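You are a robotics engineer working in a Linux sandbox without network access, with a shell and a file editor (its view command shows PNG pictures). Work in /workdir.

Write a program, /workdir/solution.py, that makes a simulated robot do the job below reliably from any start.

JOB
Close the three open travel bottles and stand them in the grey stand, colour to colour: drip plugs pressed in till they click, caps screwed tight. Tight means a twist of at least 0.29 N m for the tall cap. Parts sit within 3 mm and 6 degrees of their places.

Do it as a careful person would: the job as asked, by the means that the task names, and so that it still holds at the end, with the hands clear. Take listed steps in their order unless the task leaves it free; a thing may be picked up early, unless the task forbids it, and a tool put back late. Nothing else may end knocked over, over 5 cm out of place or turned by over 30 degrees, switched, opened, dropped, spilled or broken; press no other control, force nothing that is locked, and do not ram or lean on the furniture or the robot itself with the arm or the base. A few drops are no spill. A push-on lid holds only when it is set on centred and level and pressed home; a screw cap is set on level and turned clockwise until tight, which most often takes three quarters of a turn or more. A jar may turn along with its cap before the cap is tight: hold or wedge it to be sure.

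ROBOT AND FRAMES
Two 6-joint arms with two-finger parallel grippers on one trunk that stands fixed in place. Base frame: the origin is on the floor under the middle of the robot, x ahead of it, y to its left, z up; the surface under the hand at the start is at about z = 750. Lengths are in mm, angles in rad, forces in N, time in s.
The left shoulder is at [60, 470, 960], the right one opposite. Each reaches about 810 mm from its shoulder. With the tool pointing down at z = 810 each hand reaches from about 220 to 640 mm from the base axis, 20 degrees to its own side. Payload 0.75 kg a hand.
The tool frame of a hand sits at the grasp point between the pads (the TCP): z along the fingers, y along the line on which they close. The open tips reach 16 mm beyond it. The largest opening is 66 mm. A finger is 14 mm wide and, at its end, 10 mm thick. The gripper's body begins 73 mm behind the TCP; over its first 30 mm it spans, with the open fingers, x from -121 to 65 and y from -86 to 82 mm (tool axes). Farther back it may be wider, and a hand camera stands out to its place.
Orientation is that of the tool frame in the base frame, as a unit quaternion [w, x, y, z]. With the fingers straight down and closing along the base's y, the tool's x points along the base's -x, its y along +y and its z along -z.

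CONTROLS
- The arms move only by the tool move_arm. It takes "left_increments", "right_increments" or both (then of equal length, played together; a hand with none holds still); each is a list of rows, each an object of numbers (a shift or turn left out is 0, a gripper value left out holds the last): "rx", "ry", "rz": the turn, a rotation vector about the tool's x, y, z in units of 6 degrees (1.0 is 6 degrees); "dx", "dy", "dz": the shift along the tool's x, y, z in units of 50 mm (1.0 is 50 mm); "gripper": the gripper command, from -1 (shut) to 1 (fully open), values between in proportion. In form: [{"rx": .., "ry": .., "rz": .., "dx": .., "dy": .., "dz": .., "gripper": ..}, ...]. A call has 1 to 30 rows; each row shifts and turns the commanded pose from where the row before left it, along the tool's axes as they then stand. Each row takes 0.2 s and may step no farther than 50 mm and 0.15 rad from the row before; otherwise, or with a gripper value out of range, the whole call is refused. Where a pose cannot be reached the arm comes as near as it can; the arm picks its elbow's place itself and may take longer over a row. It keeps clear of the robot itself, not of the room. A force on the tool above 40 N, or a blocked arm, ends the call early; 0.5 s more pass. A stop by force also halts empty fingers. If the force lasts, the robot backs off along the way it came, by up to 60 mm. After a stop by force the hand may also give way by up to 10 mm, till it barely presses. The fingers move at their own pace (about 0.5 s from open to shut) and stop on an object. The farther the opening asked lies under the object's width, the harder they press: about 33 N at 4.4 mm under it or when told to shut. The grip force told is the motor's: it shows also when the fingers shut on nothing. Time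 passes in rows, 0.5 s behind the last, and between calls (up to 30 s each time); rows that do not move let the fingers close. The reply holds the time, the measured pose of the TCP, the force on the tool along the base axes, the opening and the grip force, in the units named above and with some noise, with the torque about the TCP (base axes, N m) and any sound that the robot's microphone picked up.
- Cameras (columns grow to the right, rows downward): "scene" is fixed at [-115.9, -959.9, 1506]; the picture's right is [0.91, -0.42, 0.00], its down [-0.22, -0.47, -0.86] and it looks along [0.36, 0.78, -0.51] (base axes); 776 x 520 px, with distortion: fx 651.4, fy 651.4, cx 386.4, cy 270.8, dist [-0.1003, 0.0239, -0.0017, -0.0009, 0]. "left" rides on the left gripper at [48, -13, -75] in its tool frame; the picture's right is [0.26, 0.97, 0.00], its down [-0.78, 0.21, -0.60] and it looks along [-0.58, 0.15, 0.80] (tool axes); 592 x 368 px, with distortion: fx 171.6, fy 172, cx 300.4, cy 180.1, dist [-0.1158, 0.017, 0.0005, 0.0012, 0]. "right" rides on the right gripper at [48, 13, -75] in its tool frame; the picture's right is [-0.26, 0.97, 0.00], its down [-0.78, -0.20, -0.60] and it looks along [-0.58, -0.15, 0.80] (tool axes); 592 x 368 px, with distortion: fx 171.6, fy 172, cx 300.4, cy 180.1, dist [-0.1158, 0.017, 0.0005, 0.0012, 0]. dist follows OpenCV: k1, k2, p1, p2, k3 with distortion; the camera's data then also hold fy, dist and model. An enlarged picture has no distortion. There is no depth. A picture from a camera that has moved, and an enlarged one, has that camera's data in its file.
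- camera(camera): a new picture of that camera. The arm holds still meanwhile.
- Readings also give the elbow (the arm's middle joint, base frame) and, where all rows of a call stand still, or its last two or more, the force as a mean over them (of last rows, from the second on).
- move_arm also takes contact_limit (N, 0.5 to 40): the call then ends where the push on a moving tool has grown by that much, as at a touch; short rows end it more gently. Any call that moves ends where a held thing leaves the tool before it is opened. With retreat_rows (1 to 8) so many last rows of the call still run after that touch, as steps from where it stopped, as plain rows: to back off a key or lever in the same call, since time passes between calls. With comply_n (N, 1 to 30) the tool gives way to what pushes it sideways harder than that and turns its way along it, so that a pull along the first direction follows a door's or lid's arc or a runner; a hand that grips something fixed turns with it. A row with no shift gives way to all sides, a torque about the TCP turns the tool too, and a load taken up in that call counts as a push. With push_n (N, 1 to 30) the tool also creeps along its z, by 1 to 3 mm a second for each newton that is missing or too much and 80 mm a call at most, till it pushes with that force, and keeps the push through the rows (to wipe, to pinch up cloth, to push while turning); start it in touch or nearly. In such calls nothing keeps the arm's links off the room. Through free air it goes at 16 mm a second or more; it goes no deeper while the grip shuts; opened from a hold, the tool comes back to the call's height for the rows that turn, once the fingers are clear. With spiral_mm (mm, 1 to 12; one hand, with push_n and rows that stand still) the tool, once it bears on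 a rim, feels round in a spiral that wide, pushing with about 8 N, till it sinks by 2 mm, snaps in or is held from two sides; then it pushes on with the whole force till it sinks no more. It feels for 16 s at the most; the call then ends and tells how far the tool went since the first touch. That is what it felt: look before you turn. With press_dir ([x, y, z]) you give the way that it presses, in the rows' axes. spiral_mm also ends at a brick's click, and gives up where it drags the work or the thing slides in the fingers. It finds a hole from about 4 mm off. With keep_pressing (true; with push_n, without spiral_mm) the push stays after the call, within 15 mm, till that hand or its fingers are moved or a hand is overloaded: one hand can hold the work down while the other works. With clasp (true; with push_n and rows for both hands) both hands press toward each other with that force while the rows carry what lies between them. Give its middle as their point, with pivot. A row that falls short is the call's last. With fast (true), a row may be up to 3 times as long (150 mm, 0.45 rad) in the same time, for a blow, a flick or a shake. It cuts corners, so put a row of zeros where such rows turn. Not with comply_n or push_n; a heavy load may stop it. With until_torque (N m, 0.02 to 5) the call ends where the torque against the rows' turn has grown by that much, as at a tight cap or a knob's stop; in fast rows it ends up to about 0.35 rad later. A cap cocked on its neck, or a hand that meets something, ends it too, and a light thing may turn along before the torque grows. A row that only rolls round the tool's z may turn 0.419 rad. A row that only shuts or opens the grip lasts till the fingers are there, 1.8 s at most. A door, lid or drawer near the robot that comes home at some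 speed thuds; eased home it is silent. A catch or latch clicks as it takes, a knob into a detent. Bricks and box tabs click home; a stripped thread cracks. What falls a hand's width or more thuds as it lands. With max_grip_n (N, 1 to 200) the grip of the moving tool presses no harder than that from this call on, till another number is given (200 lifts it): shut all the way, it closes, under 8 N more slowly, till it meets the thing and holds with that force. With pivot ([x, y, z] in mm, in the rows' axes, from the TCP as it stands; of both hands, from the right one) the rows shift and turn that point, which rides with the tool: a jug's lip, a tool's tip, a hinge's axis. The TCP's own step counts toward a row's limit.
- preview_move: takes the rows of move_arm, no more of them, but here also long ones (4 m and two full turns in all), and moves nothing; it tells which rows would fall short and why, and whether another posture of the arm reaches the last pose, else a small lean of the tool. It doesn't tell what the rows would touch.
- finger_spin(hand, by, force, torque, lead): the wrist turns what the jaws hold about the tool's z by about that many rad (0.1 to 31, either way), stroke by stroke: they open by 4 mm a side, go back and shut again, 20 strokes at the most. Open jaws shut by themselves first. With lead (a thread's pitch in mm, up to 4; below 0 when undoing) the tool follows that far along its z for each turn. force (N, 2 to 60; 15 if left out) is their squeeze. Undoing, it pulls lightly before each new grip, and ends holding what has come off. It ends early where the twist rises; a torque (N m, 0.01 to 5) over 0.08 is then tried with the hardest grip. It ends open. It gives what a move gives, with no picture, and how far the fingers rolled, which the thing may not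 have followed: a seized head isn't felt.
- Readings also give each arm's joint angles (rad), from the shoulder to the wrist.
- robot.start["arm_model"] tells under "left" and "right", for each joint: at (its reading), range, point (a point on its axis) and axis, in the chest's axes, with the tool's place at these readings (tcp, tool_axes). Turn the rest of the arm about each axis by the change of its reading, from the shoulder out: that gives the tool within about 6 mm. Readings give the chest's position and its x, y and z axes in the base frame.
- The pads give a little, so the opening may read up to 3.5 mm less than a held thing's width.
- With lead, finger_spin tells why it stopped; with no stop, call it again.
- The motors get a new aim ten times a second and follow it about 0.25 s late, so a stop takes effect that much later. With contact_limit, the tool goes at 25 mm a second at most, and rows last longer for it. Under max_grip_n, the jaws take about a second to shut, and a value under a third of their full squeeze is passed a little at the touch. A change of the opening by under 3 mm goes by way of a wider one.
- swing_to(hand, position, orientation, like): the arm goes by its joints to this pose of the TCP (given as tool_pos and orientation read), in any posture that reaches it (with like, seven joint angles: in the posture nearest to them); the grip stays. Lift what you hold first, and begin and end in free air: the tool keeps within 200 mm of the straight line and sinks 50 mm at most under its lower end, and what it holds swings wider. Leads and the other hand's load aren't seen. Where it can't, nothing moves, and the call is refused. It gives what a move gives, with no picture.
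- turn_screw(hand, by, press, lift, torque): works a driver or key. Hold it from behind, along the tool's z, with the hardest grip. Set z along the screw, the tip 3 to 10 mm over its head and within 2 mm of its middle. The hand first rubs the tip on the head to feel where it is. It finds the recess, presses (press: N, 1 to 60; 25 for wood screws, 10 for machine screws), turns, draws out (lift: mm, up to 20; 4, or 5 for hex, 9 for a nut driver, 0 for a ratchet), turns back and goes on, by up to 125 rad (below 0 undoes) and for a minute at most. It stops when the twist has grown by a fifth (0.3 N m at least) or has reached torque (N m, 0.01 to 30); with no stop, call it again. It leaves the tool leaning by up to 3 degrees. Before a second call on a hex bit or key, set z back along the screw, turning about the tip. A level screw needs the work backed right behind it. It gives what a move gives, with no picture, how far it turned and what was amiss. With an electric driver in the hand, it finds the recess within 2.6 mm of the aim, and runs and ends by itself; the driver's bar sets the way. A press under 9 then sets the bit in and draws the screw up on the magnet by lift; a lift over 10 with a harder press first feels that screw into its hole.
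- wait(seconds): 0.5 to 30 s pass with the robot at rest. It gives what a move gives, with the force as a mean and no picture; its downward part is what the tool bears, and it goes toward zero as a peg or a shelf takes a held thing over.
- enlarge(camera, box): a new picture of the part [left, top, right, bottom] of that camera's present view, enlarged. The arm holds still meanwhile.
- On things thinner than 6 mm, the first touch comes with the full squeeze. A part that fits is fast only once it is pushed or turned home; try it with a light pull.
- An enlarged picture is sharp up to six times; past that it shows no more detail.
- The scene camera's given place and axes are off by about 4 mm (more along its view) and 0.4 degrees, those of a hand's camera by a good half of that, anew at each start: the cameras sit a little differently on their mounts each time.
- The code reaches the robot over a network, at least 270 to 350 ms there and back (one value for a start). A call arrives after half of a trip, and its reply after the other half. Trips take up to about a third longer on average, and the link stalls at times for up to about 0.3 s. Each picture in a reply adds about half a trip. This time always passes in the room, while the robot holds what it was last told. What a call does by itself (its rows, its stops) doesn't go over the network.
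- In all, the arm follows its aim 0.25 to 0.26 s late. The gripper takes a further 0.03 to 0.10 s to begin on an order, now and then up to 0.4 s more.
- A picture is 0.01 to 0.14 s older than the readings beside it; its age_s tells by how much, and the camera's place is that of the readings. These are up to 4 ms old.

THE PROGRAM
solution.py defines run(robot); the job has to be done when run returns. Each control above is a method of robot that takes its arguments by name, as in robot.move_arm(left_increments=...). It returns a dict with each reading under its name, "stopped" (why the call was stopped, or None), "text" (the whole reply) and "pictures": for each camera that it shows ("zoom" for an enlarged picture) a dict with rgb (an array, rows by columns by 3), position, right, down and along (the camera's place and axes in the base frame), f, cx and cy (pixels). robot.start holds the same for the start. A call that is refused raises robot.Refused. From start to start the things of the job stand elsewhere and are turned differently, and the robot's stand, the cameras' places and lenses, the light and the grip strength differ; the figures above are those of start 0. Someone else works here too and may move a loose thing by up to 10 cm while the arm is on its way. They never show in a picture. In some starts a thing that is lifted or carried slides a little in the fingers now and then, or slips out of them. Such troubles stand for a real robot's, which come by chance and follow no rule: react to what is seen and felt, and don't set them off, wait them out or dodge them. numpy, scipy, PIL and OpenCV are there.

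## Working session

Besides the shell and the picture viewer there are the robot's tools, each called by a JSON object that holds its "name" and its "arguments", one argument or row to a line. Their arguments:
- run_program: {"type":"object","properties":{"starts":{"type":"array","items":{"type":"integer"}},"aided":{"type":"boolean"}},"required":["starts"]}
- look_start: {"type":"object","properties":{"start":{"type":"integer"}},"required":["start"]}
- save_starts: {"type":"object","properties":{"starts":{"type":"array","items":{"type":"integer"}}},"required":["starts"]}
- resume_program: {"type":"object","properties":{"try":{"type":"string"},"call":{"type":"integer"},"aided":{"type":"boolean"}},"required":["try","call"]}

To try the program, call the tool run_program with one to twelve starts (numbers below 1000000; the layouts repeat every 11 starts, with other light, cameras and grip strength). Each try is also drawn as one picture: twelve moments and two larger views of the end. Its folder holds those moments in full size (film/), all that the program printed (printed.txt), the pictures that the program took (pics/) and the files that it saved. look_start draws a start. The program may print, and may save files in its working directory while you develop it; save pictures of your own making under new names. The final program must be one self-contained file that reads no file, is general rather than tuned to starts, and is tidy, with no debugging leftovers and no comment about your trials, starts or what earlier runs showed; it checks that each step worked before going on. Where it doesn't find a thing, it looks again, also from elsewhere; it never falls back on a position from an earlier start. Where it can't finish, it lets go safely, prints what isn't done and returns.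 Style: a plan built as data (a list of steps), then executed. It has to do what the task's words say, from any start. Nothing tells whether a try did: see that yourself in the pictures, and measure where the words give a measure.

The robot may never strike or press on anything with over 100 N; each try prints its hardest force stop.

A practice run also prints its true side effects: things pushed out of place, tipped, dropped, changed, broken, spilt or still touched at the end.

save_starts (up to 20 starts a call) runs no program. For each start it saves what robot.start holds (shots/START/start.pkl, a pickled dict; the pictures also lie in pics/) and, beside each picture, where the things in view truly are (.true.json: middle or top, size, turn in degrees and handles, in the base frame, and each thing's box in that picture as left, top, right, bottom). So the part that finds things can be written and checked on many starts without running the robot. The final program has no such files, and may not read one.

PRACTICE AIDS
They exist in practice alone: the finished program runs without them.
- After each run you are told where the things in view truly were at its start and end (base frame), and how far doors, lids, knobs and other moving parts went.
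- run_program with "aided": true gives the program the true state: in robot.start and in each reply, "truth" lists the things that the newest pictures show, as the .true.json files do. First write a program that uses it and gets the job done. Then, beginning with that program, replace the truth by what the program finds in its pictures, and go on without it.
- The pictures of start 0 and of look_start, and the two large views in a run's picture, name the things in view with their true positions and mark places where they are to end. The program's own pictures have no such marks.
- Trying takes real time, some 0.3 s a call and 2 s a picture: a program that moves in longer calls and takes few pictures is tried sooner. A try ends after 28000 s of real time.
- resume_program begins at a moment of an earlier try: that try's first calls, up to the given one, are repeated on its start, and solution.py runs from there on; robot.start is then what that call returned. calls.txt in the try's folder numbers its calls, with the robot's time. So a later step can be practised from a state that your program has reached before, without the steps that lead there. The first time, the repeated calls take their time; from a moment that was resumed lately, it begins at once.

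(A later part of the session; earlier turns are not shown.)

View /workdir/runs/027_start137/film.png

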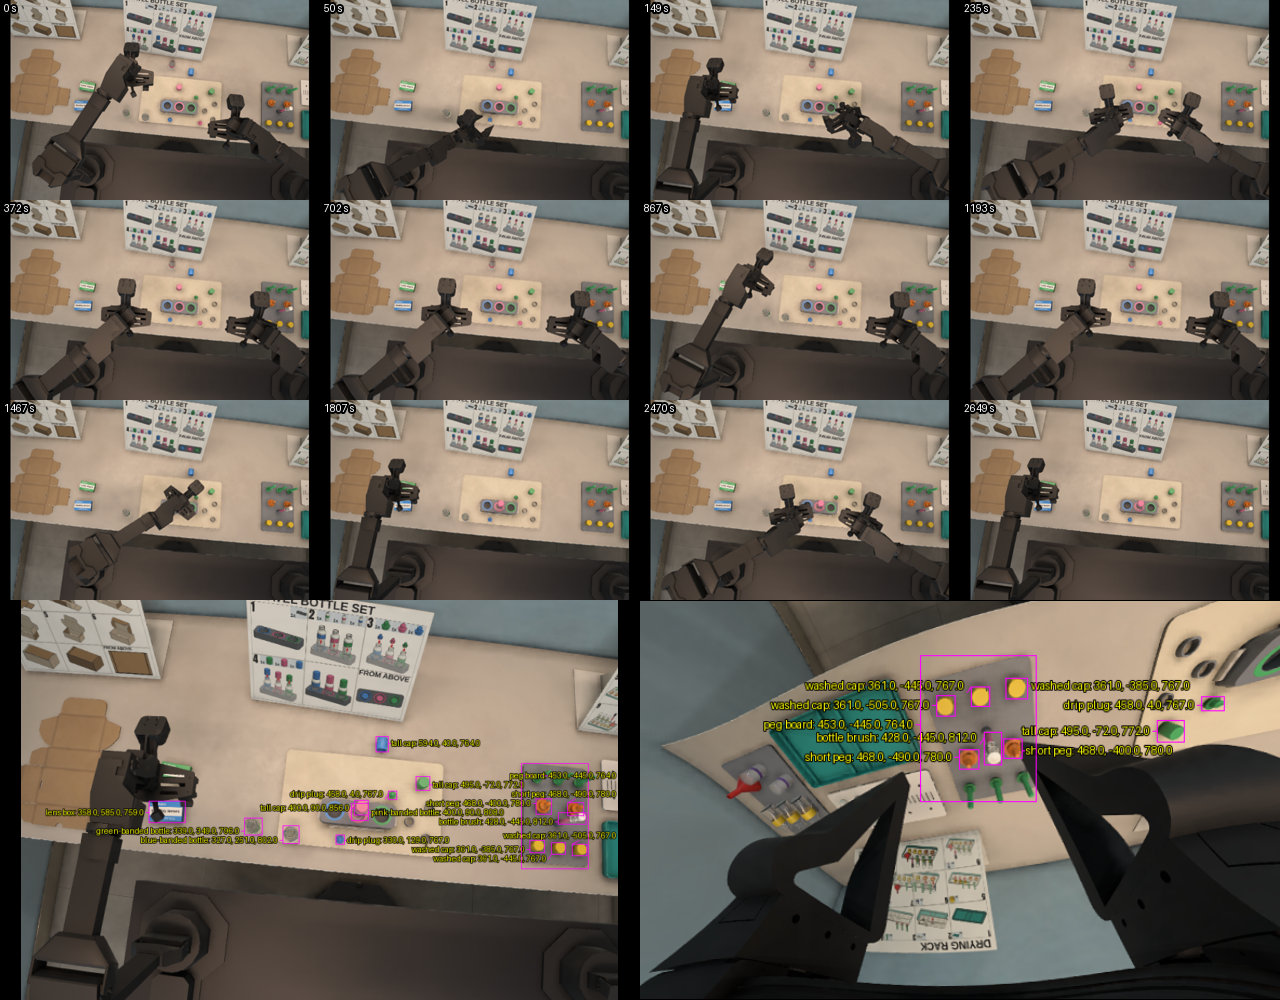

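```bash
cd /workdir/dev && cat p5_eyes.py; ls ../runs/027_start137 ../runs/027_start137/pics | head -60; ls ../runs/027_start137/pics | wc -l
```

```text
# ---------------------------------------------------------------- looking at the table

# Poses for seeing the stand: out and sideways from it, height, lean and roll (degrees).
STAND_VIEWS = ((0, 0, 1000, 0, 0), (20, 0, 930, 0, -60), (20, 0, 930, 0, 60), (-60, 100, 950, 0, 30),
               (-60, -100, 950, 0, -30), (-50, 0, 925, 40, 0), (-130, 0, 950, 65, 0),
               (-110, -30, 925, 55, 25), (-30, 0, 950, 35, 155), (-60, 30, 960, 30, -150))
# Poses for seeing the table: out and aside from the stand's middle, height, lean and heading inward.
TABLE_VIEWS = ((-90, 190, 1090, 15, 0), (20, 260, 1020, 5, 25), (-60, 130, 1000, 22, -15), (90, 200, 1060, -8, 60))
POOR_MATCH, GOOD_MATCH = 0.55, 0.73
# How a held part may have moved in the fingers: the slide downward and the swing (degrees).
SMALL_MOVES = ((0, 0), (6, 0), (0, 15), (0, -15), (12, 0), (0, 30), (0, -30), (-6, 0))
LOAD_MOVES = {"bottle": [(slide, 0) for slide in (0, 6, 12, 18, 24, -6, 31, 38, 45, 52)],
              "plug": SMALL_MOVES, "cap": SMALL_MOVES}


class Eyes:
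    """Calibrates the cameras on the stand and finds the parts."""

    def __init__(self, robot, arms):
        self.robot, self.arms = robot, arms
        self.scene = View(robot.start["pictures"]["scene"])
        self.scene_fix, self.scene_aimed = np.eye(4), False
        self.room = self.mover = None
        self.searches = Counter()

    def from_scene(self, points=None, margin=0.0):
        view = take_picture(self.robot, "scene", self.scene, points, margin)
        view.pose = self.scene_fix @ view.told
        return view

    # the stand

    def find_stand(self):
        """Spot the stand from the hands' resting places or else from farther in."""
        ahead = np.array([420.0, 0.0, STAND_Z])
        for inward in (0, 200, 330):
            for arm in self.arms.values():
                spot = arm.told.pose(arm.rest)[:3, 3]
                spot[1] -= np.sign(spot[1]) * inward
                arm.swing(arm.solve(frame(hand_axes(arm.heading_to(spot)), spot)))
            for look in (lambda: self.from_scene([ahead], 260), *(arm.look for arm in self.arms.values())):
                view = look()
                stand, score = spot_stand(view, ahead, 260)
                if score > 0.4:
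                    stand = settle_stand(view, stand)
                    self.room = Room(stand, [arm.true for arm in self.arms.values()])
                    self.mover = Mover(self.arms, self.room)
                    return
        raise Setback("the stand is not in sight")

    def holes(self):
        return [self.room.stand.hole(colour) for colour in COLOURS]

    def calibrate(self, arm):
        """Tie an arm's readings and its camera to the stand and to its own fingers."""
        stand = self.room.stand
        self.mover.rest(self.mover.other(arm))
        arm.sightings, shifts = [], []
        arm.open(36)
        for out, aside, height, lean, roll in STAND_VIEWS:
            radius = min(arm.distance_to(stand.centre) + out, 530 + 200 * np.sin(lean * DEG))
            heading = arm.heading_to(stand.centre) + aside / radius
            spot = np.r_[(arm.true.shoulder + level(heading) * radius)[:2], height]
            joints = arm.true.solve(frame(hand_axes(heading, lean * DEG, roll * DEG * arm.true.sign), spot))
            if joints is None or self.mover.clearance(arm, joints, FULL_OPENING) < 5:
                continue
            self.mover.travel(arm, joints)
            if arm.width < 50:
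                view = arm.look(carry(arm.pose, [[0, -28, TIP_Z], [0, 28, TIP_Z], [0, 0, -15]]), 8)
                view.pose = view.tool @ arm.told_mount
                shifts += [shift for shift in [fit_fingers(view, arm.width)] if shift is not None]
                if len(shifts) == 2:
                    arm.open(FULL_OPENING)
            if arm.sight_stand(arm.look(self.holes(), 32 if arm.sightings else 60), stand):
                arm.calibrate(np.mean(shifts, 0) if shifts else None)
        arm.open(FULL_OPENING)
        if len(arm.sightings) < 5:
            raise Setback(f"the {arm.side} hand's camera does not make out the stand")

    def aim_scene(self):
        stand = self.room.stand
        view = self.from_scene(self.holes(), 60)
        seen, score = spot_stand(view, stand.centre, 60)
        if score > 0.4:
            start = stand_as_seen(stand, settle_stand(view, seen)) @ view.pose
            pose, _, share = fit_to_stand(view, stand, start, [4] * 3 + [0.005] * 3)
            if share > 0.6:
                self.scene_fix, self.scene_aimed = pose @ inverse(view.told), True
                self.scene.pose = self.scene_fix @ self.scene.told

    # finding parts

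    def covers(self, view, arm, part=None):
        """Outlines of the fingers, and of whatever else is known to lie in front of a part."""
        solids, others = [], list(self.room.parts.values())
        if arm is not None:
            fingers = finger_solids(arm.width) + finger_solids(arm.width, FINGER_ROOT)
            solids += [carry(view.tool, finger) for finger in fingers]
            others += [arm.load.moved(view.tool)] if arm.load else []
        for other in others if part else ():
            toward, offset = colour_middle(part) - view.eye, colour_middle(other) - view.eye
            if other.key != part.key and norm(offset) < norm(toward) and angle_between(offset, toward) < 0.7:
                solids += opaque_solids(other)
        return [hull_of(view, solid) for solid in solids]

    def take_posts(self, which):
        """Bring both hands to a pair of places from which they overlook the table."""
        out, aside, height, lean, heading = TABLE_VIEWS[which % len(TABLE_VIEWS)]
        for arm, way in zip(self.arms.values(), (1, -1)):
            spot = self.room.stand.centre * [1, 1, 0] + [out, way * aside, height]
            joints = reach_for(arm, frame(hand_axes(-way * heading * DEG, lean * DEG), spot))
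            if joints is not None and self.mover.route(arm, arm.joints, joints, FULL_OPENING) is not None:
                self.mover.travel(arm, joints, FULL_OPENING)

    def all_cameras(self, point, margin):
        """Enlarged pictures of a point from every camera that faces it."""
        sights = []
        for arm in self.arms.values():
            arm.lens.pose = arm.pose @ arm.mount
            if arm.lens.shows(arm.lens.project(point), 4):
                view = arm.look(point, margin)
                sights.append(Sight(view, self.covers(view, arm), 1.5))
        if self.scene.shows(self.scene.project(point), 4):
            sights.append(Sight(self.from_scene(point, margin), [], 3.5))
        return sights

    def overview(self):
        corners = [self.room.stand.centre + [x, y, -20] for x in (-130, 270) for y in (-380, 380)]
        views = [(arm.look(), arm) for arm in self.arms.values()] + [(self.from_scene(corners, 20), None)]
        return [(Sight(view, self.covers(view, arm)), arm) for view, arm in views]

    def search(self, wanted):
        """Look for parts, given by kind and colour, from post after post till all are made out.

        A part that has to be sought over and over is looked at from another post first each time.
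        """
        room, scores, clear = self.room, dict.fromkeys(wanted, POOR_MATCH), {}
        for key in scores:
            room.parts.pop(key, None)
        first = max(0, min(self.searches[key] for key in scores) - 1)
        self.searches.update(list(scores))
        begun, room.surveyed = room.surveyed, room.surveyed and all(kind != "bottle" for kind, _ in scores)
        for post in range(len(TABLE_VIEWS) + 1):
            self.take_posts(first + post)
            if not self.scene_aimed:
                self.aim_scene()
            overview = [sight for sight, _ in self.overview()]
            for colour in COLOURS:
                kinds = [kind for kind in PROFILES if scores.get((kind, colour), 1) < GOOD_MATCH]
                finds = self.search_table(colour, kinds, overview, post > 0)
                missing = [kind for kind in kinds if kind not in [find.part.kind for find in finds]]
                finds += [find for kind in missing if begun for find in self.search_seat(kind, colour)]
                for score, part, sights in finds:
                    if score > scores[part.key]:
                        scores[part.key], clear[part.key] = score, self.adopt(part, sights)
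            if min(scores.values()) > (GOOD_MATCH if post < 2 else POOR_MATCH):
                break
        room.surveyed = True
        for key in (key for key in clear if not clear[key]):
            self.look_at_end(room.parts[key])

    def search_table(self, colour, kinds, overview, also_fallen):
        """The best find for each kind among the patches of a colour."""
        room, best, small = self.room, {}, [kind for kind in kinds if kind != "bottle"]
        known = [part for part in room.parts.values() if part.colour == colour and part.kind not in kinds]
        groups = (("bottle", 804, False, [kind for kind in kinds if kind == "bottle"]),
                  ("cap", 765, False, kinds if also_fallen else small),
                  ("cap", 794, True, small if also_fallen and room.surveyed else []))
        for shape, height, on_stand, group in groups:
            spots = colour_spots(overview, shape, colour, room.stand, height, on_stand) if group else []
            for spot in spots[:7]:
                sure = [find.part for find in best.values() if find.score > GOOD_MATCH]
                if set(group) <= {part.kind for part in sure}:
                    break
                if any(part.distance(spot[None])[0] < 3 for part in known + sure):
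                    continue
                sights = self.all_cameras(spot, 32)
                if len(sights) > 1:
                    find = recognise(group, colour, spot, room.level_at(spot), sights, colour in room.plugged)
                    if find.score > max(POOR_MATCH, best.get(find.part.kind, (0,))[0]):
                        best[find.part.kind] = find
        return list(best.values())

    def search_seat(self, kind, colour):
        """The find, if any, of a part in or on its place, or of a bottle in any hole."""
        seats = [self.room.seat(kind, colour)]
        if kind == "bottle":
            seats += [seats[0].shifted(hole - self.room.hole(colour)) for hole in self.holes()
                      if norm(hole - self.room.hole(colour)) > 1]
        others = [part for part in self.room.parts.values() if part.kind == kind and part.colour != colour]
        for seat in (seat for seat in seats if all(norm(part.foot - seat.foot) > 20 for part in others)):
            sights = self.all_cameras(colour_middle(seat), 36)
            for rise in (0, 8, 18) if len(sights) > 1 else ():
                part = fit_part(seat.shifted(UP * rise), sights, [4, 4, 4, 0.2, 0.2, 0.1], (6, 4, 2.5, 1.5, 1),
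                                closed=colour in self.room.plugged)
                if agreement(sights) > 0.6 and any(sight.shows(part) for sight in sights):
                    return [Find(agreement(sights), part, sights)]
        return []

    def adopt(self, part, sights):
        """Note a part that was found; tells whether it is clear which way round it lies."""
        verdicts = {is_right_way_round(sight, part) for sight in sights} - {None} if part.kind == "cap" else {True}
        if verdicts == {False}:
            part = part.turned_over()
        self.room.note(self.room.at_rest(part))
        return len(verdicts) == 1 or part.tilt < 40 * DEG

    def look_at_end(self, cap):
        """Go and see which end of a lying cap is the open one."""
        angles = itertools.product((0, 20, -20, 35, -35), (0, 180), (0, 35, -35))
        for (off, end, swing), arm in itertools.product(angles, self.arms.values()):
            toward = bearing(cap.axis) + (end + off) * DEG
            axes = hand_axes(toward + swing * DEG, 28 * DEG)
            eye = cap.middle + 180 * unit(UP - level(toward))
            joints = arm.true.solve(frame(axes, eye - axes @ arm.mount[:3, 3]), 0.35)
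            if joints is None or self.mover.clearance(arm, joints, FULL_OPENING, alone=True) < 12:
                continue
            self.mover.rest(self.mover.other(arm))
            self.mover.travel(arm, joints, FULL_OPENING)
            seen, sight = self.fit_from(arm, cap)
            verdict = seen and is_right_way_round(sight, seen)
            if verdict is not None:
                return self.room.note(seen if verdict else seen.turned_over())

    def absent(self, parts):
        """The keys of those parts whose places are in plain view and empty."""
        overview, gone = self.overview(), set()
        robot = [solid for arm in self.arms.values() for solid in arm_solids(arm)]
        hidden = {arm: [] if arm else [hull_of(sight.view, solid) for solid in robot] for sight, arm in overview}
        for part in parts:
            verdicts = {Sight(sight.view, self.covers(sight.view, arm, part) + hidden[arm]).shows(part)
                        for sight, arm in overview}
            if verdicts - {None} == {False}:
                gone.add(part.key)
        return gone

    def review(self):
        """Search again for the parts that are in doubt, and for loose ones that are no longer where they were."""
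        room = self.room
        wanted, room.doubted = room.doubted | self.absent(filter(room.is_loose, room.parts.values())), set()
        if wanted:
            self.search(sorted(wanted))

    # close looks

    def fit_from(self, arm, part, reach=9, sway=0.05, depth=1.5):
        """A part as a hand's camera shows it now (None if it is not there), and the picture."""
        view = arm.look(part.points(), 6 + reach)
        sight = Sight(view, self.covers(view, arm, part))
        sigma = [4, 4, depth, *[0.01 if part.kind == "bottle" else sway] * 2, 0.15]
        fits = []

        def guesses():
            yield part, 0.0
            yield slid_into_place(part, [sight], reach), 0.0
            _, share, best = max(fits, key=lambda fit: fit[0])
            if share < 0.8 and self.room.is_loose(part) and part.kind != "bottle":
                for turn in (0, 20, -20) if best.tilt > 45 * DEG else (0,):
                    yield self.room.at_rest(best).swung(rot_z(turn * DEG)), 0.03

        for guess, doubt in guesses():
            fitted = fit_part(guess, [sight], sigma, closed=self.room.is_closed(part))
            fits.append((sight.share - doubt, sight.share, fitted))
            if sight.share > 0.85:
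                break
        _, sight.share, fitted = max(fits, key=lambda fit: fit[0])
        return fitted if sight.share > 0.5 and sight.shows(fitted) is not False else None, sight

    def confirm(self, arm, part, *leeway):
        seen, sight = self.fit_from(arm, part, *leeway)
        if seen is None:
            self.room.forget(part)
            raise Setback(f"{part} is not where it was")
        if part.kind == "cap" and self.room.is_loose(part) and is_right_way_round(sight, seen) is False:
            self.room.note(self.room.at_rest(seen.turned_over()))
            raise Setback(f"{part} has its opening at the other end")
        self.room.note(self.room.at_rest(seen))
        return seen

    def check_load(self, arm):
        """See how the held part sits in the fingers: it may have slid down or swung between the pads."""
        moves, points = LOAD_MOVES[arm.load.kind], arm.carried.points()
        view = arm.look(np.r_[points, points - UP * max(moves)[0] / 2], 8)
        sight, axes = Sight(view, self.covers(view, arm)), view.tool[:3, :3]
        pads = frame(np.eye(3), PADS)
        fits = []
        for slide, tip in moves:
            guess = arm.load.moved(view.tool @ pads @ frame(rot_y(tip * DEG), np.zeros(3)) @ inverse(pads))
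            fitted = fit_part(guess.shifted(-UP * slide), [sight], [2.5, 0.6, 2.5, 0.01, 0.08, 0.01],
                              basis=axes, closed=guess.colour in self.room.plugged)
            fits.append((sight.share - 0.015 * len(fits), fitted))
            if sight.share > 0.8:
                break
        share, fitted = max(fits, key=lambda fit: fit[0])
        if share > 0.5:
            arm.load = fitted.moved(inverse(view.tool))

    def is_lifted(self, arm, bottle):
        """Whether a bottle has come up with the plug that the hand holds."""
        view = arm.look(bottle.points(), 15)
        sight, shares = Sight(view, self.covers(view, arm, bottle)), []
        for rise in (0, 8, 12, 16):
            fit_part(bottle.shifted(UP * rise), [sight], [1.5, 1.5, 1.5, 0.02, 0.02, 0.01], closed=True)
            shares.append(sight.share)
        return max(shares[1:]) > max(shares[0], 0.4) + 0.15

    def plain_share(self, arm, tool, points):
        """How many of the points the camera of a loaded hand would see from a pose."""
        view = copy.copy(arm.lens)
        view.tool, view.pose = tool, tool @ arm.mount
        covers = self.covers(view, arm) + [hull_of(view, solid) for solid in opaque_solids(arm.load.moved(tool))]
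        return uncovered(view, view.project(points), covers).mean()

    def find_seat(self, arm, kind, colour):
        """The place for the held part, as the hand's camera shows what it is to sit in or on."""
        room = self.room
        if kind == "bottle":
            view = arm.look(self.holes(), 28)
            pose, _, share = fit_to_stand(view, room.stand, view.pose, [3, 3, 0.3, 1e-4, 1e-4, 0.02])
            if share > 0.15:
                room.stand = moved_stand(room.stand, view.pose @ inverse(pose))
            return room.seat(kind, colour)
        below = room.seat("bottle" if kind == "plug" else "plug", colour)
        from_above = unit(carry(arm.pose, arm.mount[:3, 3]) - colour_middle(below))[2] > 0.65
        below = self.confirm(arm, below, 4, 0.01, 0.2 if from_above else 3)
        return Part(kind, colour, upright(np.r_[below.middle[:2], HOLE_FLOOR_Z + SEAT_HEIGHT[kind]]))
../runs/027_start137:
calls.txt
film
film.png
pics
printed.txt
solution.py

../runs/027_start137/pics:
000_left.json
000_left.png
000_right.json
000_right.png
000_scene.json
000_scene.png
003_zoom.json
003_zoom.png
007_zoom.json
007_zoom.png
009_zoom.json
009_zoom.png
011_zoom.json
011_zoom.png
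014_zoom.json
014_zoom.png
017_zoom.json
017_zoom.png
019_zoom.json
019_zoom.png
022_zoom.json
022_zoom.png
026_zoom.json
026_zoom.png
030_zoom.json
030_zoom.png
034_zoom.json
034_zoom.png
038_zoom.json
038_zoom.png
042_zoom.json
042_zoom.png
051_zoom.json
051_zoom.png
052_zoom.json
052_zoom.png
054_zoom.json
054_zoom.png
057_zoom.json
057_zoom.png
060_zoom.json
060_zoom.png
062_zoom.json
062_zoom.png
065_zoom.json
065_zoom.png
067_zoom.json
067_zoom.png
071_zoom.json
071_zoom.png
073_zoom.json
3742
```

```bash
cd /workdir/dev && cat p2c_shapes.py p2d_parts.py
```

```text
# ---------------------------------------------------------------- shapes of the parts and the hands

# Each part is a stack of convex pieces, given by heights over its foot and radii.
PROFILES = {
    "bottle": (((0, 17.5), (68, 17.5), (78, 11.3)), ((78, 11.3), (92, 11.3))),
    "plug": (((0, 8.4), (1.1, 9.15), (8, 9.15)), ((8, 11.15), (9.5, 11.15)), ((9.5, 6.5), (18.5, 6.5), (23, 2.6))),
    "cap": (((0, 14.45), (31.3, 14.45), (32.8, 13.15)),),
}
RIMS = {"bottle": (), "plug": ((1, 9.5, 11.15), (2, 23, 2.6)), "cap": ((0, 32.8, 13.15),)}
LYING_TILT = {"bottle": 90 * DEG, "plug": 117 * DEG, "cap": 90 * DEG}
SEAT_DEPTH = {"bottle": 20.0, "plug": 8.0, "cap": 12.5}
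BAND = (39.3, 59.3, 17.55)
MOUTH = (91.2, 11.1)
HOLE_FLOOR_Z = 762.0
SEAT_HEIGHT = {"bottle": 0.0, "plug": 84.0, "cap": 81.0}
THREAD_DEPTH = 3.8


@lru_cache(None)
def solids_of(kind, count=36):
    return [np.concatenate([circle(count) * radius + UP * height for height, radius in piece])
            for piece in PROFILES[kind]]


@dataclass(eq=False)
class Part:
    kind: str
    colour: str
    pose: np.ndarray
    capped: bool = False

    def __str__(self):
        return f"the {self.colour} {self.kind}"

    @property
    def key(self):
        return self.kind, self.colour

    @property
    def length(self):
        return PROFILES[self.kind][-1][-1][0]

    @property
    def foot(self):
        return self.pose[:3, 3]

    @property
    def axis(self):
        return self.pose[:3, 2]

    @property
    def middle(self):
        return self.foot + self.axis * self.length / 2

    @property
    def tilt(self):
        return angle_between(self.axis, UP)

    @property
    def rise(self):
        """How far the foot is above the height that it has in its place."""
        return self.foot[2] - HOLE_FLOOR_Z - SEAT_HEIGHT[self.kind]

    @property
    def riders(self):
        """The cap that a closed bottle takes along."""
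        cap = Part("cap", self.colour, self.pose @ upright(UP * (SEAT_HEIGHT["cap"] - THREAD_DEPTH)))
        return [cap] * self.capped

    def points(self):
        own = carry(self.pose, np.concatenate(solids_of(self.kind, 12)))
        return np.concatenate([own, *(rider.points() for rider in self.riders)]) if self.capped else own

    def moved(self, change):
        return replace(self, pose=change @ self.pose)

    def shifted(self, shift):
        return replace(self, pose=shifted(self.pose, shift))

    def set_on(self, floor):
        return self.shifted(UP * (floor - self.points()[:, 2].min()))

    def swung(self, turn):
        return self.moved(frame(turn, self.middle - turn @ self.middle))

    def stood_up(self):
        return replace(self, pose=upright(self.middle - UP * self.length / 2))

    def righted(self):
        """The part once it has rocked back onto its foot, unless it leans too far for that."""
        foot = np.r_[self.foot[:2], self.points()[:, 2].min()]
        return replace(self, pose=upright(foot)) if self.tilt < 35 * DEG else self

    def turned_over(self):
        return replace(self, pose=self.pose @ frame(rot_y(np.pi), UP * self.length))

    def distance(self, points):
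        offset = points - self.foot
        height = offset @ self.axis
        radius = np.sqrt(np.maximum((offset ** 2).sum(1) - height ** 2, 0))
        return np.min([beyond(radius - max(r for _, r in piece),
                              np.maximum(piece[0][0] - height, height - piece[-1][0]))
                       for piece in PROFILES[self.kind]]
                      + [rider.distance(points) for rider in self.riders], 0)


def upright(foot):
    return frame(np.eye(3), foot)


def beyond(*excesses):
    """Distance from a box or a cylinder, from how far a point lies beyond each of its bounds."""
    excesses = np.array(excesses)
    return np.sqrt((np.maximum(excesses, 0) ** 2).sum(0)) + np.minimum(excesses.max(0), 0)


def block(xs, ys, zs):
    return np.array(list(itertools.product(xs, ys, zs)), float)


def skin_of(corners, spacing):
    """Points all over the surface of a convex solid."""
    hull = ConvexHull(corners)
    points = [corners]
    for a, b, c in corners[hull.simplices]:
        count = int(max(norm(b - a), norm(c - a), norm(c - b)) / spacing * 2) + 1
        points.append([a + (b - a) * i / count + (c - a) * j / count
                       for i in range(count + 1) for j in range(count + 1 - i)])
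    points = np.concatenate(points)
    first = np.unique(np.round(points / spacing), axis=0, return_index=True)[1]
    return np.r_[corners, points[first]]


@lru_cache(None)
class Hand:
    """The shape of a gripper at one opening, in the tool's frame."""

    FINGER = ((TIP_Z, 5.2, 2.5), (-20, 17.5, 18), (-50, 26, 28), (-73, 26, 36))
    CAMERA_BOX = ((-102, -88), (-121, -103), (-114, -118), (-72, -140), (-30, -140), (-30, -100))

    def __init__(self, side, opening):
        eye_y = -13 if side == "left" else 13
        fingers = [np.array([[TIP_X + x * breadth, way * (opening / 2 + y), z]
                             for z, breadth, thickness in self.FINGER
                             for x in (-1, 1) for y in (0, thickness)]) for way in (-1, 1)]
        body = [block((-32, 32), (-84, 82), (-73, -110)),
                np.r_[circle(8) * 14 + [52, eye_y, -76], circle(8) * 14 + [52, eye_y, -90],
                      [[52, eye_y, -68]], block([30], (eye_y - 8, eye_y + 8), (-80, -105))],
                np.array([[x, y, z] for x, z in self.CAMERA_BOX for y in (-26, 26)], float),
                np.r_[circle(8) * 35 - UP * 110, circle(8) * 35 - UP * 225]]
        self.faces = [np.unique(ConvexHull(piece).equations.round(4), axis=0) for piece in fingers + body]
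        self.skin = np.concatenate([skin_of(piece, 8.0) for piece in fingers]
                                   + [skin_of(piece, 14.0) for piece in body])

    def distance(self, pose, points):
        local = carry(inverse(pose), points)
        return np.min([(local @ face[:, :3].T + face[:, 3]).max(1) for face in self.faces], 0)


# ---------------------------------------------------------------- the room

class Room:
    """What is known to stand on the table. A box is its span along and across the stand, and its top."""

    BOARD = ((-220, 200), (-160, 90), BOARD_Z)
    STAND = (*((-half, half) for half in STAND_HALF), STAND_Z)
    STAND_CRADLE = ((-104, 104), (-40, 40), 767.0)
    # The things on either side of the work place are left alone.
    SIDE_ZONES = (((-1000, -415), (-400, 150), 785.0), ((-1000, -440), (-400, 150), 875.0),
                  ((400, 1000), (-400, 150), 790.0))
    BOXES = (BOARD, STAND, STAND_CRADLE, *SIDE_ZONES)
    RING_HOLDERS = ((-136, 5), (-183, -34), (-183, 46))
    LEAFLET_GAP, LEAFLET_SLOPE = 228.0, 0.35
    PLATFORM, ARM_BASE = (123.0, 845.0), (108.0, 935.0)

    def __init__(self, stand, chains):
        self.stand, self.chains = stand, chains
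        self.parts, self.borrowed = {}, {}
        self.plugged, self.doubted = set(), set()
        self.surveyed = False
        self.leaflet_gap = self.LEAFLET_GAP

    def note(self, part):
        self.parts[part.key] = part
        self.leaflet_gap = max(self.leaflet_gap, 35 - self.stand.local(part.middle)[1])

    def forget(self, part):
        self.parts.pop(part.key, None)

    @contextmanager
    def without(self, part):
        self.forget(part)
        try:
            yield
        finally:
            self.note(part)

    def is_over_stand(self, point):
        along, sideways, _ = self.stand.local(point)
        return abs(along) < STAND_HALF[0] and abs(sideways) < STAND_HALF[1]

    def level_at(self, point):
        along, sideways, _ = self.stand.local(point)
        (a0, a1), (s0, s1), top = self.BOARD
        if self.is_over_stand(point):
            return STAND_Z
        return top if a0 < along < a1 and s0 < sideways < s1 else TABLE_Z

    def is_flat(self, point, radius):
        return len({self.level_at(point + way * radius) for way in circle(8)}) == 1

    def is_loose(self, part):
        """Whether a part rests on the table or the stand, rather than in a hole or on a bottle."""
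        return not self.is_over_stand(part.middle) or (part.kind != "bottle" and part.middle[2] < STAND_Z + 25)

    def at_rest(self, part):
        """A part that is seen on level ground, set exactly on it in a way that it can rest."""
        floor = self.level_at(part.middle)
        if not self.is_loose(part) or not self.is_flat(part.middle, 18) or part.points()[:, 2].min() > floor + 3:
            return part
        propped = min(norm(self.stand.local(part.middle)[:2] - holder) for holder in self.RING_HOLDERS) < 32
        off = min((tilt - part.tilt for tilt in (0, LYING_TILT[part.kind], np.pi)), key=abs)
        if abs(off) < (8 if propped else 22) * DEG:
            part = part.swung(rot(unit(np.cross(UP, part.axis)) * off))
        return part.set_on(floor)

    def hole(self, colour):
        """The hole for a bottle, which may be a borrowed one while the bottle is being closed."""
        return self.stand.hole(self.borrowed.get(colour, colour))

    def seat(self, kind, colour):
        """A part as it sits when it has been put in its place."""
        foot = np.r_[self.hole(colour)[:2], HOLE_FLOOR_Z]
        bottle = self.parts.get(("bottle", colour))
        if kind != "bottle" and bottle is not None and not self.is_loose(bottle):
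            foot[:2] = bottle.middle[:2]
        return Part(kind, colour, upright(foot + UP * SEAT_HEIGHT[kind]))

    def is_in_line(self, part):
        """Whether a part stands upright over its hole."""
        return norm((part.foot - self.hole(part.colour))[:2]) < 6.5 and part.tilt < 6 * DEG

    def is_in_neck(self, plug):
        offset = norm((plug.foot - self.seat(*plug.key).foot)[:2])
        return offset < 9 and plug.tilt < 25 * DEG and -7 < plug.rise < 12

    def is_seated(self, part):
        return self.is_in_line(part) and -7 < part.rise < (2.5 if part.kind == "plug" else 4.5)

    def is_closed(self, part):
        """Whether the bottle that a part belongs to has something in or on its neck."""
        return part.colour in self.plugged or not self.is_loose(part) and any(
            other.colour == part.colour and other.kind != "bottle" and not self.is_loose(other)
            for other in self.parts.values())

    def robot_clearance(self, points):
        """The least distance of the points from the robot's platform and the feet of its arms."""
        left, right = (chain.shoulder for chain in self.chains)
        ahead, aside, _ = ((points - (left + right) / 2) @ rot_z(bearing(left - right) - np.pi / 2)).T
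        (front, deck), (radius, top) = self.PLATFORM, self.ARM_BASE
        if ahead.min() > front + 25:
            return 25.0
        from_foot = np.hypot(ahead, abs(aside) - norm(left - right) / 2)
        return min(beyond(ahead - front, points[:, 2] - deck).min(),
                   beyond(from_foot - radius, points[:, 2] - top).min())

    def fixed_clearance(self, points):
        """The least distance of the points from the furniture, counted up to 25 mm."""
        along, sideways, _ = self.stand.local(points).T
        z = points[:, 2]
        floor = TABLE_Z if self.surveyed else 860.0
        leaflet = self.leaflet_gap + self.LEAFLET_SLOPE * (z - TABLE_Z) + sideways
        least = min(25.0, z.min() - floor, leaflet.min(), self.robot_clearance(points))
        for (a0, a1), (s0, s1), top in self.BOXES:
            low = z < top + 25
            if low.any():
                a, s = along[low], sideways[low]
                least = min(least, beyond(np.maximum(a0 - a, a - a1), np.maximum(s0 - s, s - s1), z[low] - top).min())
        low = z < 780
        for a, s in self.RING_HOLDERS if low.any() else ():
            least = min(least, beyond(np.hypot(along[low] - a, sideways[low] - s) - 13, z[low] - 766).min())
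        return least

    def gaps(self, points):
        """The distances of the points from the parts near them."""
        gaps = {}
        for part in self.parts.values():
            near = points[(abs(points - part.middle) < part.length / 2 + 30).all(1)]
            if len(near):
                gaps[part] = part.distance(near).min()
        return gaps

    def clearance(self, points):
        return min([self.fixed_clearance(points), *self.gaps(points).values()])


# ---------------------------------------------------------------- parts in pictures

COLOUR_HEIGHT = {"bottle": 49.3, "plug": 9.0, "cap": 16.5}


def arc_normals(view, points, outward):
    pixels = view.project(points)
    normals = unit(np.gradient(pixels, axis=0)[:, ::-1] * [1, -1])
    side = ((view.project(points + 0.1 * outward) - pixels) * normals).sum(1)
    return np.c_[points, pixels, normals * np.sign(side)[:, None]]


def band_outline(view, bottle):
    """The near edges and the sides of the band: the glass bends whatever lies behind them."""
    low, high, radius = BAND
    eye = carry(inverse(bottle.pose), view.eye)
    half = np.arccos(radius / max(np.hypot(*eye[:2]), radius + 3))
    around = np.array([level(bearing(eye) + share * half) for share in np.linspace(-0.9, 0.9, 24)])
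    edges = [(around * radius + UP * low, -UP), (around * radius + UP * high, UP)]
    for side in (level(bearing(eye) - half), level(bearing(eye) + half)):
        edges.append((side * radius + np.outer(np.linspace(low + 2, high - 2, 12), UP), side))
    rows = [arc_normals(view, carry(bottle.pose, points), bottle.pose[:3, :3] @ way) for points, way in edges]
    return np.split(np.concatenate(rows), [3, 5], 1)


def part_outline(view, part):
    if part.kind == "bottle":
        return band_outline(view, part)
    return outline(view, [carry(part.pose, solid) for solid in solids_of(part.kind)])


def colour_middle(part):
    return part.foot + part.axis * COLOUR_HEIGHT[part.kind]


def opaque_solids(part):
    if part.kind == "bottle":
        return [carry(part.pose, np.concatenate([circle(16) * BAND[2] + UP * z for z in BAND[:2]]))]
    return [carry(part.pose, solid) for solid in solids_of(part.kind, 16)]


def uncovered(view, pixels, covers, margin=1.5):
    free = view.shows(pixels, 2)
    for hull in covers:
        free &= depth_in(hull, pixels) < -margin
    return free


def rim_outline(view, part):
    """The edges of the flat faces that look toward the camera, where the part does not hide them."""
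    ring, rows = circle(48) @ part.pose[:3, :3].T, [np.zeros((0, 7))]
    hulls = [hull_of(view, carry(part.pose, solid)) for solid in solids_of(part.kind)]
    for piece, height, radius in RIMS[part.kind]:
        middle = part.foot + part.axis * height
        if unit(view.eye - middle) @ part.axis > 0.15:
            points = (middle + ring * radius)[::1 if radius > 5 else 3]
            pixels, normals = loop_normals(view, points, points - middle)
            rows.append(np.c_[points, pixels, normals][uncovered(view, pixels, hulls[piece + 1:])])
    return np.split(np.concatenate(rows), [3, 5], 1)


def mouth_edges(view, bottle, covers, span):
    """The dark line of a bottle's mouth, if the picture looks into it."""
    ring = circle(48) @ bottle.pose[:3, :3].T
    points = bottle.foot + bottle.axis * MOUTH[0] + ring * MOUTH[1]
    if unit(view.eye - points.mean(0)) @ bottle.axis < 0.45 or view.scale(points[0]) < 2:
        return np.zeros((0, 7)), 0
    pixels, normals = loop_normals(view, points, ring)
    reach = int(np.clip(1.8 * view.scale(points[0]), 3, 14))
    steps, light = profiles(view, "light", pixels, normals, span + reach / 2)
    beside = np.minimum(light[:, :-2 * reach], light[:, 2 * reach:])
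    offset, dip = peaks(steps[reach:-reach], 1 - light[:, reach:-reach] / (beside + 5))
    free = uncovered(view, pixels, covers)
    return np.c_[points, pixels + normals * offset[:, None], normals][free & (dip > 0.2)], 0.7 * free.sum()


def edges_of(view, part, covers, span, closed):
    """Model points of a part with the edges found for them, and how many points should have shown.

    Colour fades where a face is seen at a grazing angle, so close pictures go by any sharp edge too.
    """
    points, pixels, normals = part_outline(view, part)
    edges, usable = colour_edges(view, part.colour, pixels, normals, span)
    free = uncovered(view, pixels, covers) & ~view.is_black(pixels - 2 * normals)
    if part.kind == "plug" and closed:
        free &= (points - part.foot) @ part.axis > SEAT_DEPTH["plug"] + 1
    scale, found = view.scale(part.middle), []
    if scale > 3:
        sharp, clear = sharp_edges(view, edges, normals, 1.5)
        edges[clear] = sharp[clear]
        if span < 2.5 * scale:
            edges[~usable], usable[~usable] = sharp_edges(view, pixels[~usable], normals[~usable], span)
        rim, places, outward = rim_outline(view, part)
        sharp, clear = sharp_edges(view, places, outward, span)
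        plain = uncovered(view, places, covers)
        found.append((np.c_[rim, sharp, outward][plain & clear], 0.8 * plain.sum()))
    if part.kind == "bottle" and not closed:
        found.append(mouth_edges(view, part, covers, span))
    found += [edges_of(view, rider, covers, span, closed) for rider in part.riders]
    rows, counts = zip((np.c_[points, edges, normals][free & usable], free.sum()), *found)
    return np.concatenate(rows), sum(counts)


@dataclass(eq=False)
class Sight:
    """A picture of a part, the outlines that cover it there and how far (mm) its aim may be off."""
    view: View
    covers: list
    drift: float = 0.0
    share: float = 0.0
    count: float = 0.0
    fitted_pose: np.ndarray = None

    def tint(self, colour, points):
        """How fully points show a colour (0 to 1), and which of them are in plain view."""
        pixels = self.view.project(points)
        plain = uncovered(self.view, pixels, self.covers) & ~self.view.is_black(pixels)
        return np.clip(2 * self.view.sample(colour, pixels, 0) / TINT_LEVEL[colour] - 1, 0, 1), plain

    def near_side(self, kind, points):
        """Where colour shows for parts at these points: a bottle has it on its wall only."""
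        return points + unit((self.view.eye - points) * [1, 1, 0]) * (BAND[2] if kind == "bottle" else 0)

    def shows(self, part):
        """Whether a part is where it is thought to be, or None if that place is hidden."""
        spot = self.near_side(part.kind, colour_middle(part))
        tint, plain = self.tint(part.colour, spot + block(*[(-3, 0, 3)] * 3))
        return tint[plain].mean() > 0.4 if plain.mean() > 0.7 else None


class Find(NamedTuple):
    """A part, the pictures that show it and how well it suits them."""
    score: float
    part: Part
    sights: list


def slid_into_place(part, sights, reach):
    """The part, shifted level to where the pictures have its colour inside its outline only."""
    ticks = np.arange(-reach, reach + 1, 3.0)
    shifts = block(ticks, ticks, [0])
    score = -0.2 * np.linalg.norm(shifts, axis=1)
    for view in (sight.view for sight in sights):
        points, _, normals = part_outline(view, part)
        pixels, step = view.project(points + shifts[:, None]), normals * 2.5 * view.scale(part.middle)
        for way in (-1, 1):
            tint = view.sample(part.colour, pixels + way * step, 0) / TINT_LEVEL[part.colour]
            score -= way * np.clip(2 * tint - 1, 0, 1).sum(1)
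    return part.shifted(shifts[score.argmax()])


def fit_part(part, sights, sigma, slacks=(5, 3.5, 2, 1.2, 0.8), basis=np.eye(3), closed=False):
    """Move a part till its edges lie on its pictures; each sight is told how well they then do."""
    centre = frame(basis, colour_middle(part))
    local = inverse(centre) @ part.pose
    scales = [sight.view.scale(centre[:3, 3]) for sight in sights]
    sigma = np.r_[sigma, np.repeat([max(sight.drift, 1e-3) for sight in sights], 2)]
    x = np.zeros(len(sigma))

    def camera(k, x):
        pose = sights[k].view.pose
        return shifted(pose, pose[:3, :2] @ x[6 + 2 * k:8 + 2 * k])

    for slack in slacks:
        pose, data = centre @ nudge(x[:6]) @ local, []
        for k, (sight, scale) in enumerate(zip(sights, scales)):
            span = max(2.0, slack * scale)
            aimed = copy.copy(sight.view)
            aimed.pose = camera(k, x)
            rows, sight.count = edges_of(aimed, replace(part, pose=pose), sight.covers, span, closed)
            data.append((carry(inverse(pose), rows[:, :3]), rows[:, 3:5], rows[:, 5:], max(0.4, span / 6)))

        def misfits(x):
            pose = centre @ nudge(x[:6]) @ local
            return [((sights[k].view.project(carry(pose, points), camera(k, x)) - edges) * normals).sum(1)
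                    for k, (points, edges, normals, _) in enumerate(data)]

        x, _ = robust_fit(lambda x: np.concatenate([m / d[3] for m, d in zip(misfits(x), data)]),
                          x, sigma, 1.0, 2)
    for k, (sight, scale, misfit) in enumerate(zip(sights, scales, misfits(x))):
        sight.fitted_pose = camera(k, x)
        sight.share = min(1.0, (abs(misfit) < max(0.8, 0.4 * scale)).sum() / max(sight.count, 25))
    return replace(part, pose=centre @ nudge(x[:6]) @ local)


def agreement(sights):
    """How well a fit suits its pictures, with the worst of three or more left out."""
    shares = sorted(sight.share for sight in sights)
    return float(np.mean(shares[-2:]) * 0.85 + np.mean(shares) * 0.15) if len(shares) > 1 else 0.0


def resting(kind, colour, spot, floor, tilt=0.0, heading=0.0):
    """A part at rest on a floor, with the middle of its colour over a spot."""
    part = Part(kind, colour, frame(rot_z(heading) @ rot_y(tilt), np.zeros(3)))
    return part.shifted(spot - colour_middle(part)).set_on(floor)


def best_pose(kinds, colour, spot, floor, sights, closed):
    """The agreement with the pictures and the part, for the best of the ways to rest on a spot."""
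    guesses = []
    for kind in kinds:
        standing = resting(kind, colour, spot, floor)
        guesses.append(slid_into_place(standing, sights, 18) if kind == "bottle" else standing)
        if kind != "bottle" or spot[2] < 785:
            turns = range(0, 180 if kind == "cap" else 360, 45)
            guesses += [resting(kind, colour, spot, floor, LYING_TILT[kind], turn * DEG) for turn in turns]
    for slacks, keep in (((7, 4, 2), 4), ((4, 3, 2, 1.2, 1), 1), ((1.2, 1), 1)):
        rated = []
        for guess in guesses:
            sway = 0.02 if guess.kind == "bottle" else 0.25
            fitted = fit_part(guess, sights, [6, 6, 3, sway, sway, 0.35], slacks, closed=closed)
            afloat = abs(fitted.points()[:, 2].min() - floor)
            rated.append((agreement(sights) - 0.03 * max(afloat - 7, 0), fitted))
        rated.sort(key=lambda pair: -pair[0])
        guesses = [fitted for _, fitted in rated[:keep]]
    return rated[0]


def recognise(kinds, colour, spot, floor, sights, closed):
    """What best explains a patch of colour; a middling match is tried again from the place it came to."""
    score, part = best_pose(kinds, colour, spot, floor, sights, closed)
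    if 0.3 < score < 0.85:
        fresh = [replace(sight) for sight in sights]
        again, other = best_pose(kinds, colour, np.r_[colour_middle(part)[:2], spot[2]], floor, fresh, closed)
        if again > score:
            return Find(again, other, fresh)
    return Find(score, part, sights)


def is_right_way_round(sight, cap):
    """Whether the end of a cap that a picture shows suits its pose, or None if that is unclear.

    At the open end the rim stands out from the hollow beside it; the closed end is even.
    """
    view = sight.view
    facing = unit(view.eye - cap.middle) @ cap.axis
    end = cap.middle + cap.axis * np.sign(facing) * cap.length / 2
    ring = circle(48) @ cap.pose[:3, :3].T
    rim, inside = (view.project(end + ring * radius, sight.fitted_pose) for radius in (12.2, 10.2))
    plain = uncovered(view, rim, sight.covers) & uncovered(view, inside, sight.covers)
    if abs(facing) < 0.3 or sight.share < 0.6 or plain.mean() < 0.6 or view.scale(end) < 1.5:
        return None
    ratio = (view.sample("light", rim[plain]) + 15) / (view.sample("light", inside[plain]) + 15)
    contrast = np.median(abs(np.log(ratio)))
    return None if 0.045 < contrast < 0.08 else bool((contrast < 0.06) == (facing > 0))


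def colour_spots(sights, kind, colour, stand, height, on_stand):
    """Places at one height, on or off the stand, where several pictures agree on a colour; the clearest first."""
    cell = 3.0
    along, sideways = np.meshgrid(np.arange(-430, 411, cell), np.arange(-315, 191, cell))
    ground = np.stack([along, sideways, 0 * along], -1) @ rot_z(stand.heading).T + stand.centre
    ground[..., 2] = height
    votes, voters = 0, 0
    for sight in sights:
        tint, plain = sight.tint(colour, sight.near_side(kind, ground))
        votes, voters = votes + tint * plain, voters + plain
    share = np.float32(np.clip(votes - 1, 0, None) / np.maximum(voters - 1, 1))
    share[((abs(along) < STAND_HALF[0]) & (abs(sideways) < STAND_HALF[1])) != on_stand] = 0
    share = cv2.GaussianBlur(share, (0, 0), 5 / cell) * np.where(sideways < -265, 0.5, 1)
    tops = np.argwhere((share == cv2.dilate(share, np.ones((9, 9)))) & (share > 0.2))
    return [ground[tuple(top)] for top in sorted(tops, key=lambda top: -share[tuple(top)])]
```

```bash
cd /workdir/runs/027_start137; sed -n 75,260p calls.txt | cut -c1-200 | awk '{print}' | grep -v move_arm | head -120; cat ../../dev/g1.py
```

```text
75 167.5 s enlarge
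76 168.0 s enlarge
77 171.3 s enlarge
78 171.9 s enlarge
79 172.4 s enlarge
80 174.8 s enlarge
81 175.3 s enlarge
82 175.8 s enlarge
83 176.9 s enlarge
84 177.4 s enlarge
85 178.0 s enlarge
86 179.3 s enlarge
87 179.9 s enlarge
88 180.4 s enlarge
89 182.9 s enlarge
90 183.4 s enlarge
91 184.0 s enlarge
92 187.6 s enlarge
93 188.1 s enlarge
94 188.6 s enlarge
95 189.7 s enlarge
96 190.2 s enlarge
97 190.7 s enlarge
98 191.6 s enlarge
99 192.2 s enlarge
100 192.7 s enlarge
101 193.9 s enlarge
102 194.4 s enlarge
103 194.9 s enlarge
104 197.2 s enlarge
105 197.7 s enlarge
106 198.2 s enlarge
109 206.0 s camera
110 206.5 s camera
111 207.0 s enlarge
112 207.9 s enlarge
113 208.4 s enlarge
114 208.9 s enlarge
115 209.8 s enlarge
116 210.3 s enlarge
117 210.8 s enlarge
118 212.2 s enlarge
119 212.6 s enlarge
120 213.1 s enlarge
121 215.5 s enlarge
122 216.0 s enlarge
123 216.5 s enlarge
124 217.9 s enlarge
125 218.4 s enlarge
126 218.9 s enlarge
127 220.0 s enlarge
128 220.5 s enlarge
129 221.0 s enlarge
130 222.1 s enlarge
131 222.6 s enlarge
132 223.2 s enlarge
135 230.2 s camera
136 230.7 s camera
137 231.2 s enlarge
138 232.1 s enlarge
139 232.6 s enlarge
140 233.1 s enlarge
141 234.3 s enlarge
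142 234.9 s enlarge
143 235.4 s enlarge
144 238.1 s enlarge
145 238.6 s enlarge
146 239.1 s enlarge
147 240.3 s enlarge
148 240.8 s enlarge
149 241.3 s enlarge
152 250.6 s camera
153 251.1 s camera
154 251.6 s enlarge
155 252.4 s enlarge
156 252.9 s enlarge
157 253.4 s enlarge
158 254.5 s enlarge
159 255.0 s enlarge
160 255.5 s enlarge
161 257.0 s enlarge
162 257.6 s enlarge
163 258.1 s enlarge
164 259.1 s enlarge
165 259.6 s enlarge
166 260.0 s enlarge
167 261.0 s enlarge
168 261.5 s enlarge
169 262.0 s enlarge
172 270.2 s camera
173 270.7 s camera
174 271.2 s enlarge
175 272.1 s enlarge
176 272.6 s enlarge
177 273.1 s enlarge
178 274.6 s enlarge
179 275.1 s enlarge
180 275.6 s enlarge
181 276.6 s enlarge
182 277.2 s enlarge
183 277.7 s enlarge
184 278.6 s enlarge
185 279.1 s enlarge
186 279.6 s enlarge
189 284.0 s camera
190 284.5 s camera
191 285.0 s enlarge
192 285.8 s enlarge
193 286.3 s enlarge
194 286.9 s enlarge
195 288.1 s enlarge
196 288.6 s enlarge
197 289.1 s enlarge
198 290.4 s enlarge
199 290.9 s enlarge
200 291.4 s enlarge
201 292.7 s enlarge
202 293.2 s enlarge
203 293.7 s enlarge
206 300.4 s camera
from off import *
run=sys.argv[1]; ims=[]
for c in sys.argv[2:]:
    f=sorted(glob.glob(f'/workdir/runs/{run}/pics/{int(c):03d}_*.png'))[0]
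    im=fitsize(bright(np.array(Image.open(f).convert('RGB')),.7)); cv2.putText(im,c,(5,22),0,0.8,(255,255,0),2); ims.append(im)
sheet(ims,2)
```

```bash
cd /workdir/dev; grep camera ../runs/027_start137/calls.txt | head -14; sed -n 60,75p ../runs/027_start137/calls.txt; python3 g1.py 027_start137 109 111 135 137 152 154 172 174; cat off.py
```

```text
68 162.7 s camera
69 163.2 s camera
109 206.0 s camera
110 206.5 s camera
135 230.2 s camera
136 230.7 s camera
152 250.6 s camera
153 251.1 s camera
172 270.2 s camera
173 270.7 s camera
189 284.0 s camera
190 284.5 s camera
206 300.4 s camera
207 300.9 s camera
60 140.2 s move_arm
61 146.1 s move_arm
62 146.4 s enlarge
63 149.1 s move_arm
64 152.2 s move_arm
65 159.3 s move_arm
66 161.4 s move_arm
67 161.7 s enlarge
68 162.7 s camera
69 163.2 s camera
70 163.7 s enlarge
71 164.7 s enlarge
72 165.2 s enlarge
73 165.7 s enlarge
74 167.0 s enlarge
75 167.5 s enlarge
import glob,pickle,json,time,sys
for _f in sorted(glob.glob('/workdir/dev/p[0-9]*.py')): exec(compile(open(_f).read(),_f,'exec'))
from PIL import Image
np.set_printoptions(suppress=True,precision=2,linewidth=200)
def mkview(d):
    T=d['told']; pic=dict(rgb=d['rgb'],f=d['focal'][0],fy=d['focal'][1],cx=d['middle'][0],cy=d['middle'][1],dist=d['dist'],position=T[:3,3],right=T[:3,0],down=T[:3,1],along=T[:3,2])
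    v=View(pic); v.pose=d['pose']; v.tool=d['tool']; v.raw=d['rgb']; v.d=d; return v
def loadlog(run): return pickle.load(open(f'/workdir/runs/{run}/log.pkl','rb'))
def sheet(ims,cols,scale=1.0,out='/workdir/pics/a.png'):
    w=max(i.shape[1] for i in ims);h=max(i.shape[0] for i in ims); rows=(len(ims)+cols-1)//cols
    W=np.zeros((h*rows,w*cols,3),np.uint8)
    for k,i in enumerate(ims): W[h*(k//cols):h*(k//cols)+i.shape[0],w*(k%cols):w*(k%cols)+i.shape[1]]=i
    if scale!=1: W=cv2.resize(W,None,fx=scale,fy=scale,interpolation=cv2.INTER_AREA)
    Image.fromarray(W).save(out)
def dots(im,px,col=(255,255,0),r=1):
    for p in np.reshape(px,(-1,2)):
        if np.isfinite(p).all() and abs(p).max()<5000: cv2.circle(im,(int(p[0]*8),int(p[1]*8)),int(r*8),col,-1,cv2.LINE_AA,3)
def bright(im,g=0.55): return (255*(im/255.)**g).astype(np.uint8)
def unpack(d):
    d=dict(d); d['rgb']=cv2.imdecode(d['jpg'],1); return mkview(d)
def unpacks(ss): return [Sight(unpack(s['view']),s['covers'],s['drift']) for s in ss]
def draw(view,part,im=None,col=(255,255,0)):
    im=bright(view.raw,.75).copy() if im is None else im
    px=band_outline(view,part)[1] if part.kind=='bottle' else outline(view,[carry(part.pose,s) for s in solids_of(part.kind)])[1]
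    if part.kind=='bottle': dots(im,view.project(carry(part.pose,circle(24)*MOUTH[1]+UP*MOUTH[0])),(255,0,0))
    dots(im,px,col); return im
def fitsize(im,w=592): return cv2.resize(im,(w,int(im.shape[0]*w/im.shape[1])),interpolation=cv2.INTER_AREA)
```

View /workdir/dev/pics/a.png

```text
The path /workdir/dev/pics/a.png does not exist. Please provide a valid path.
```

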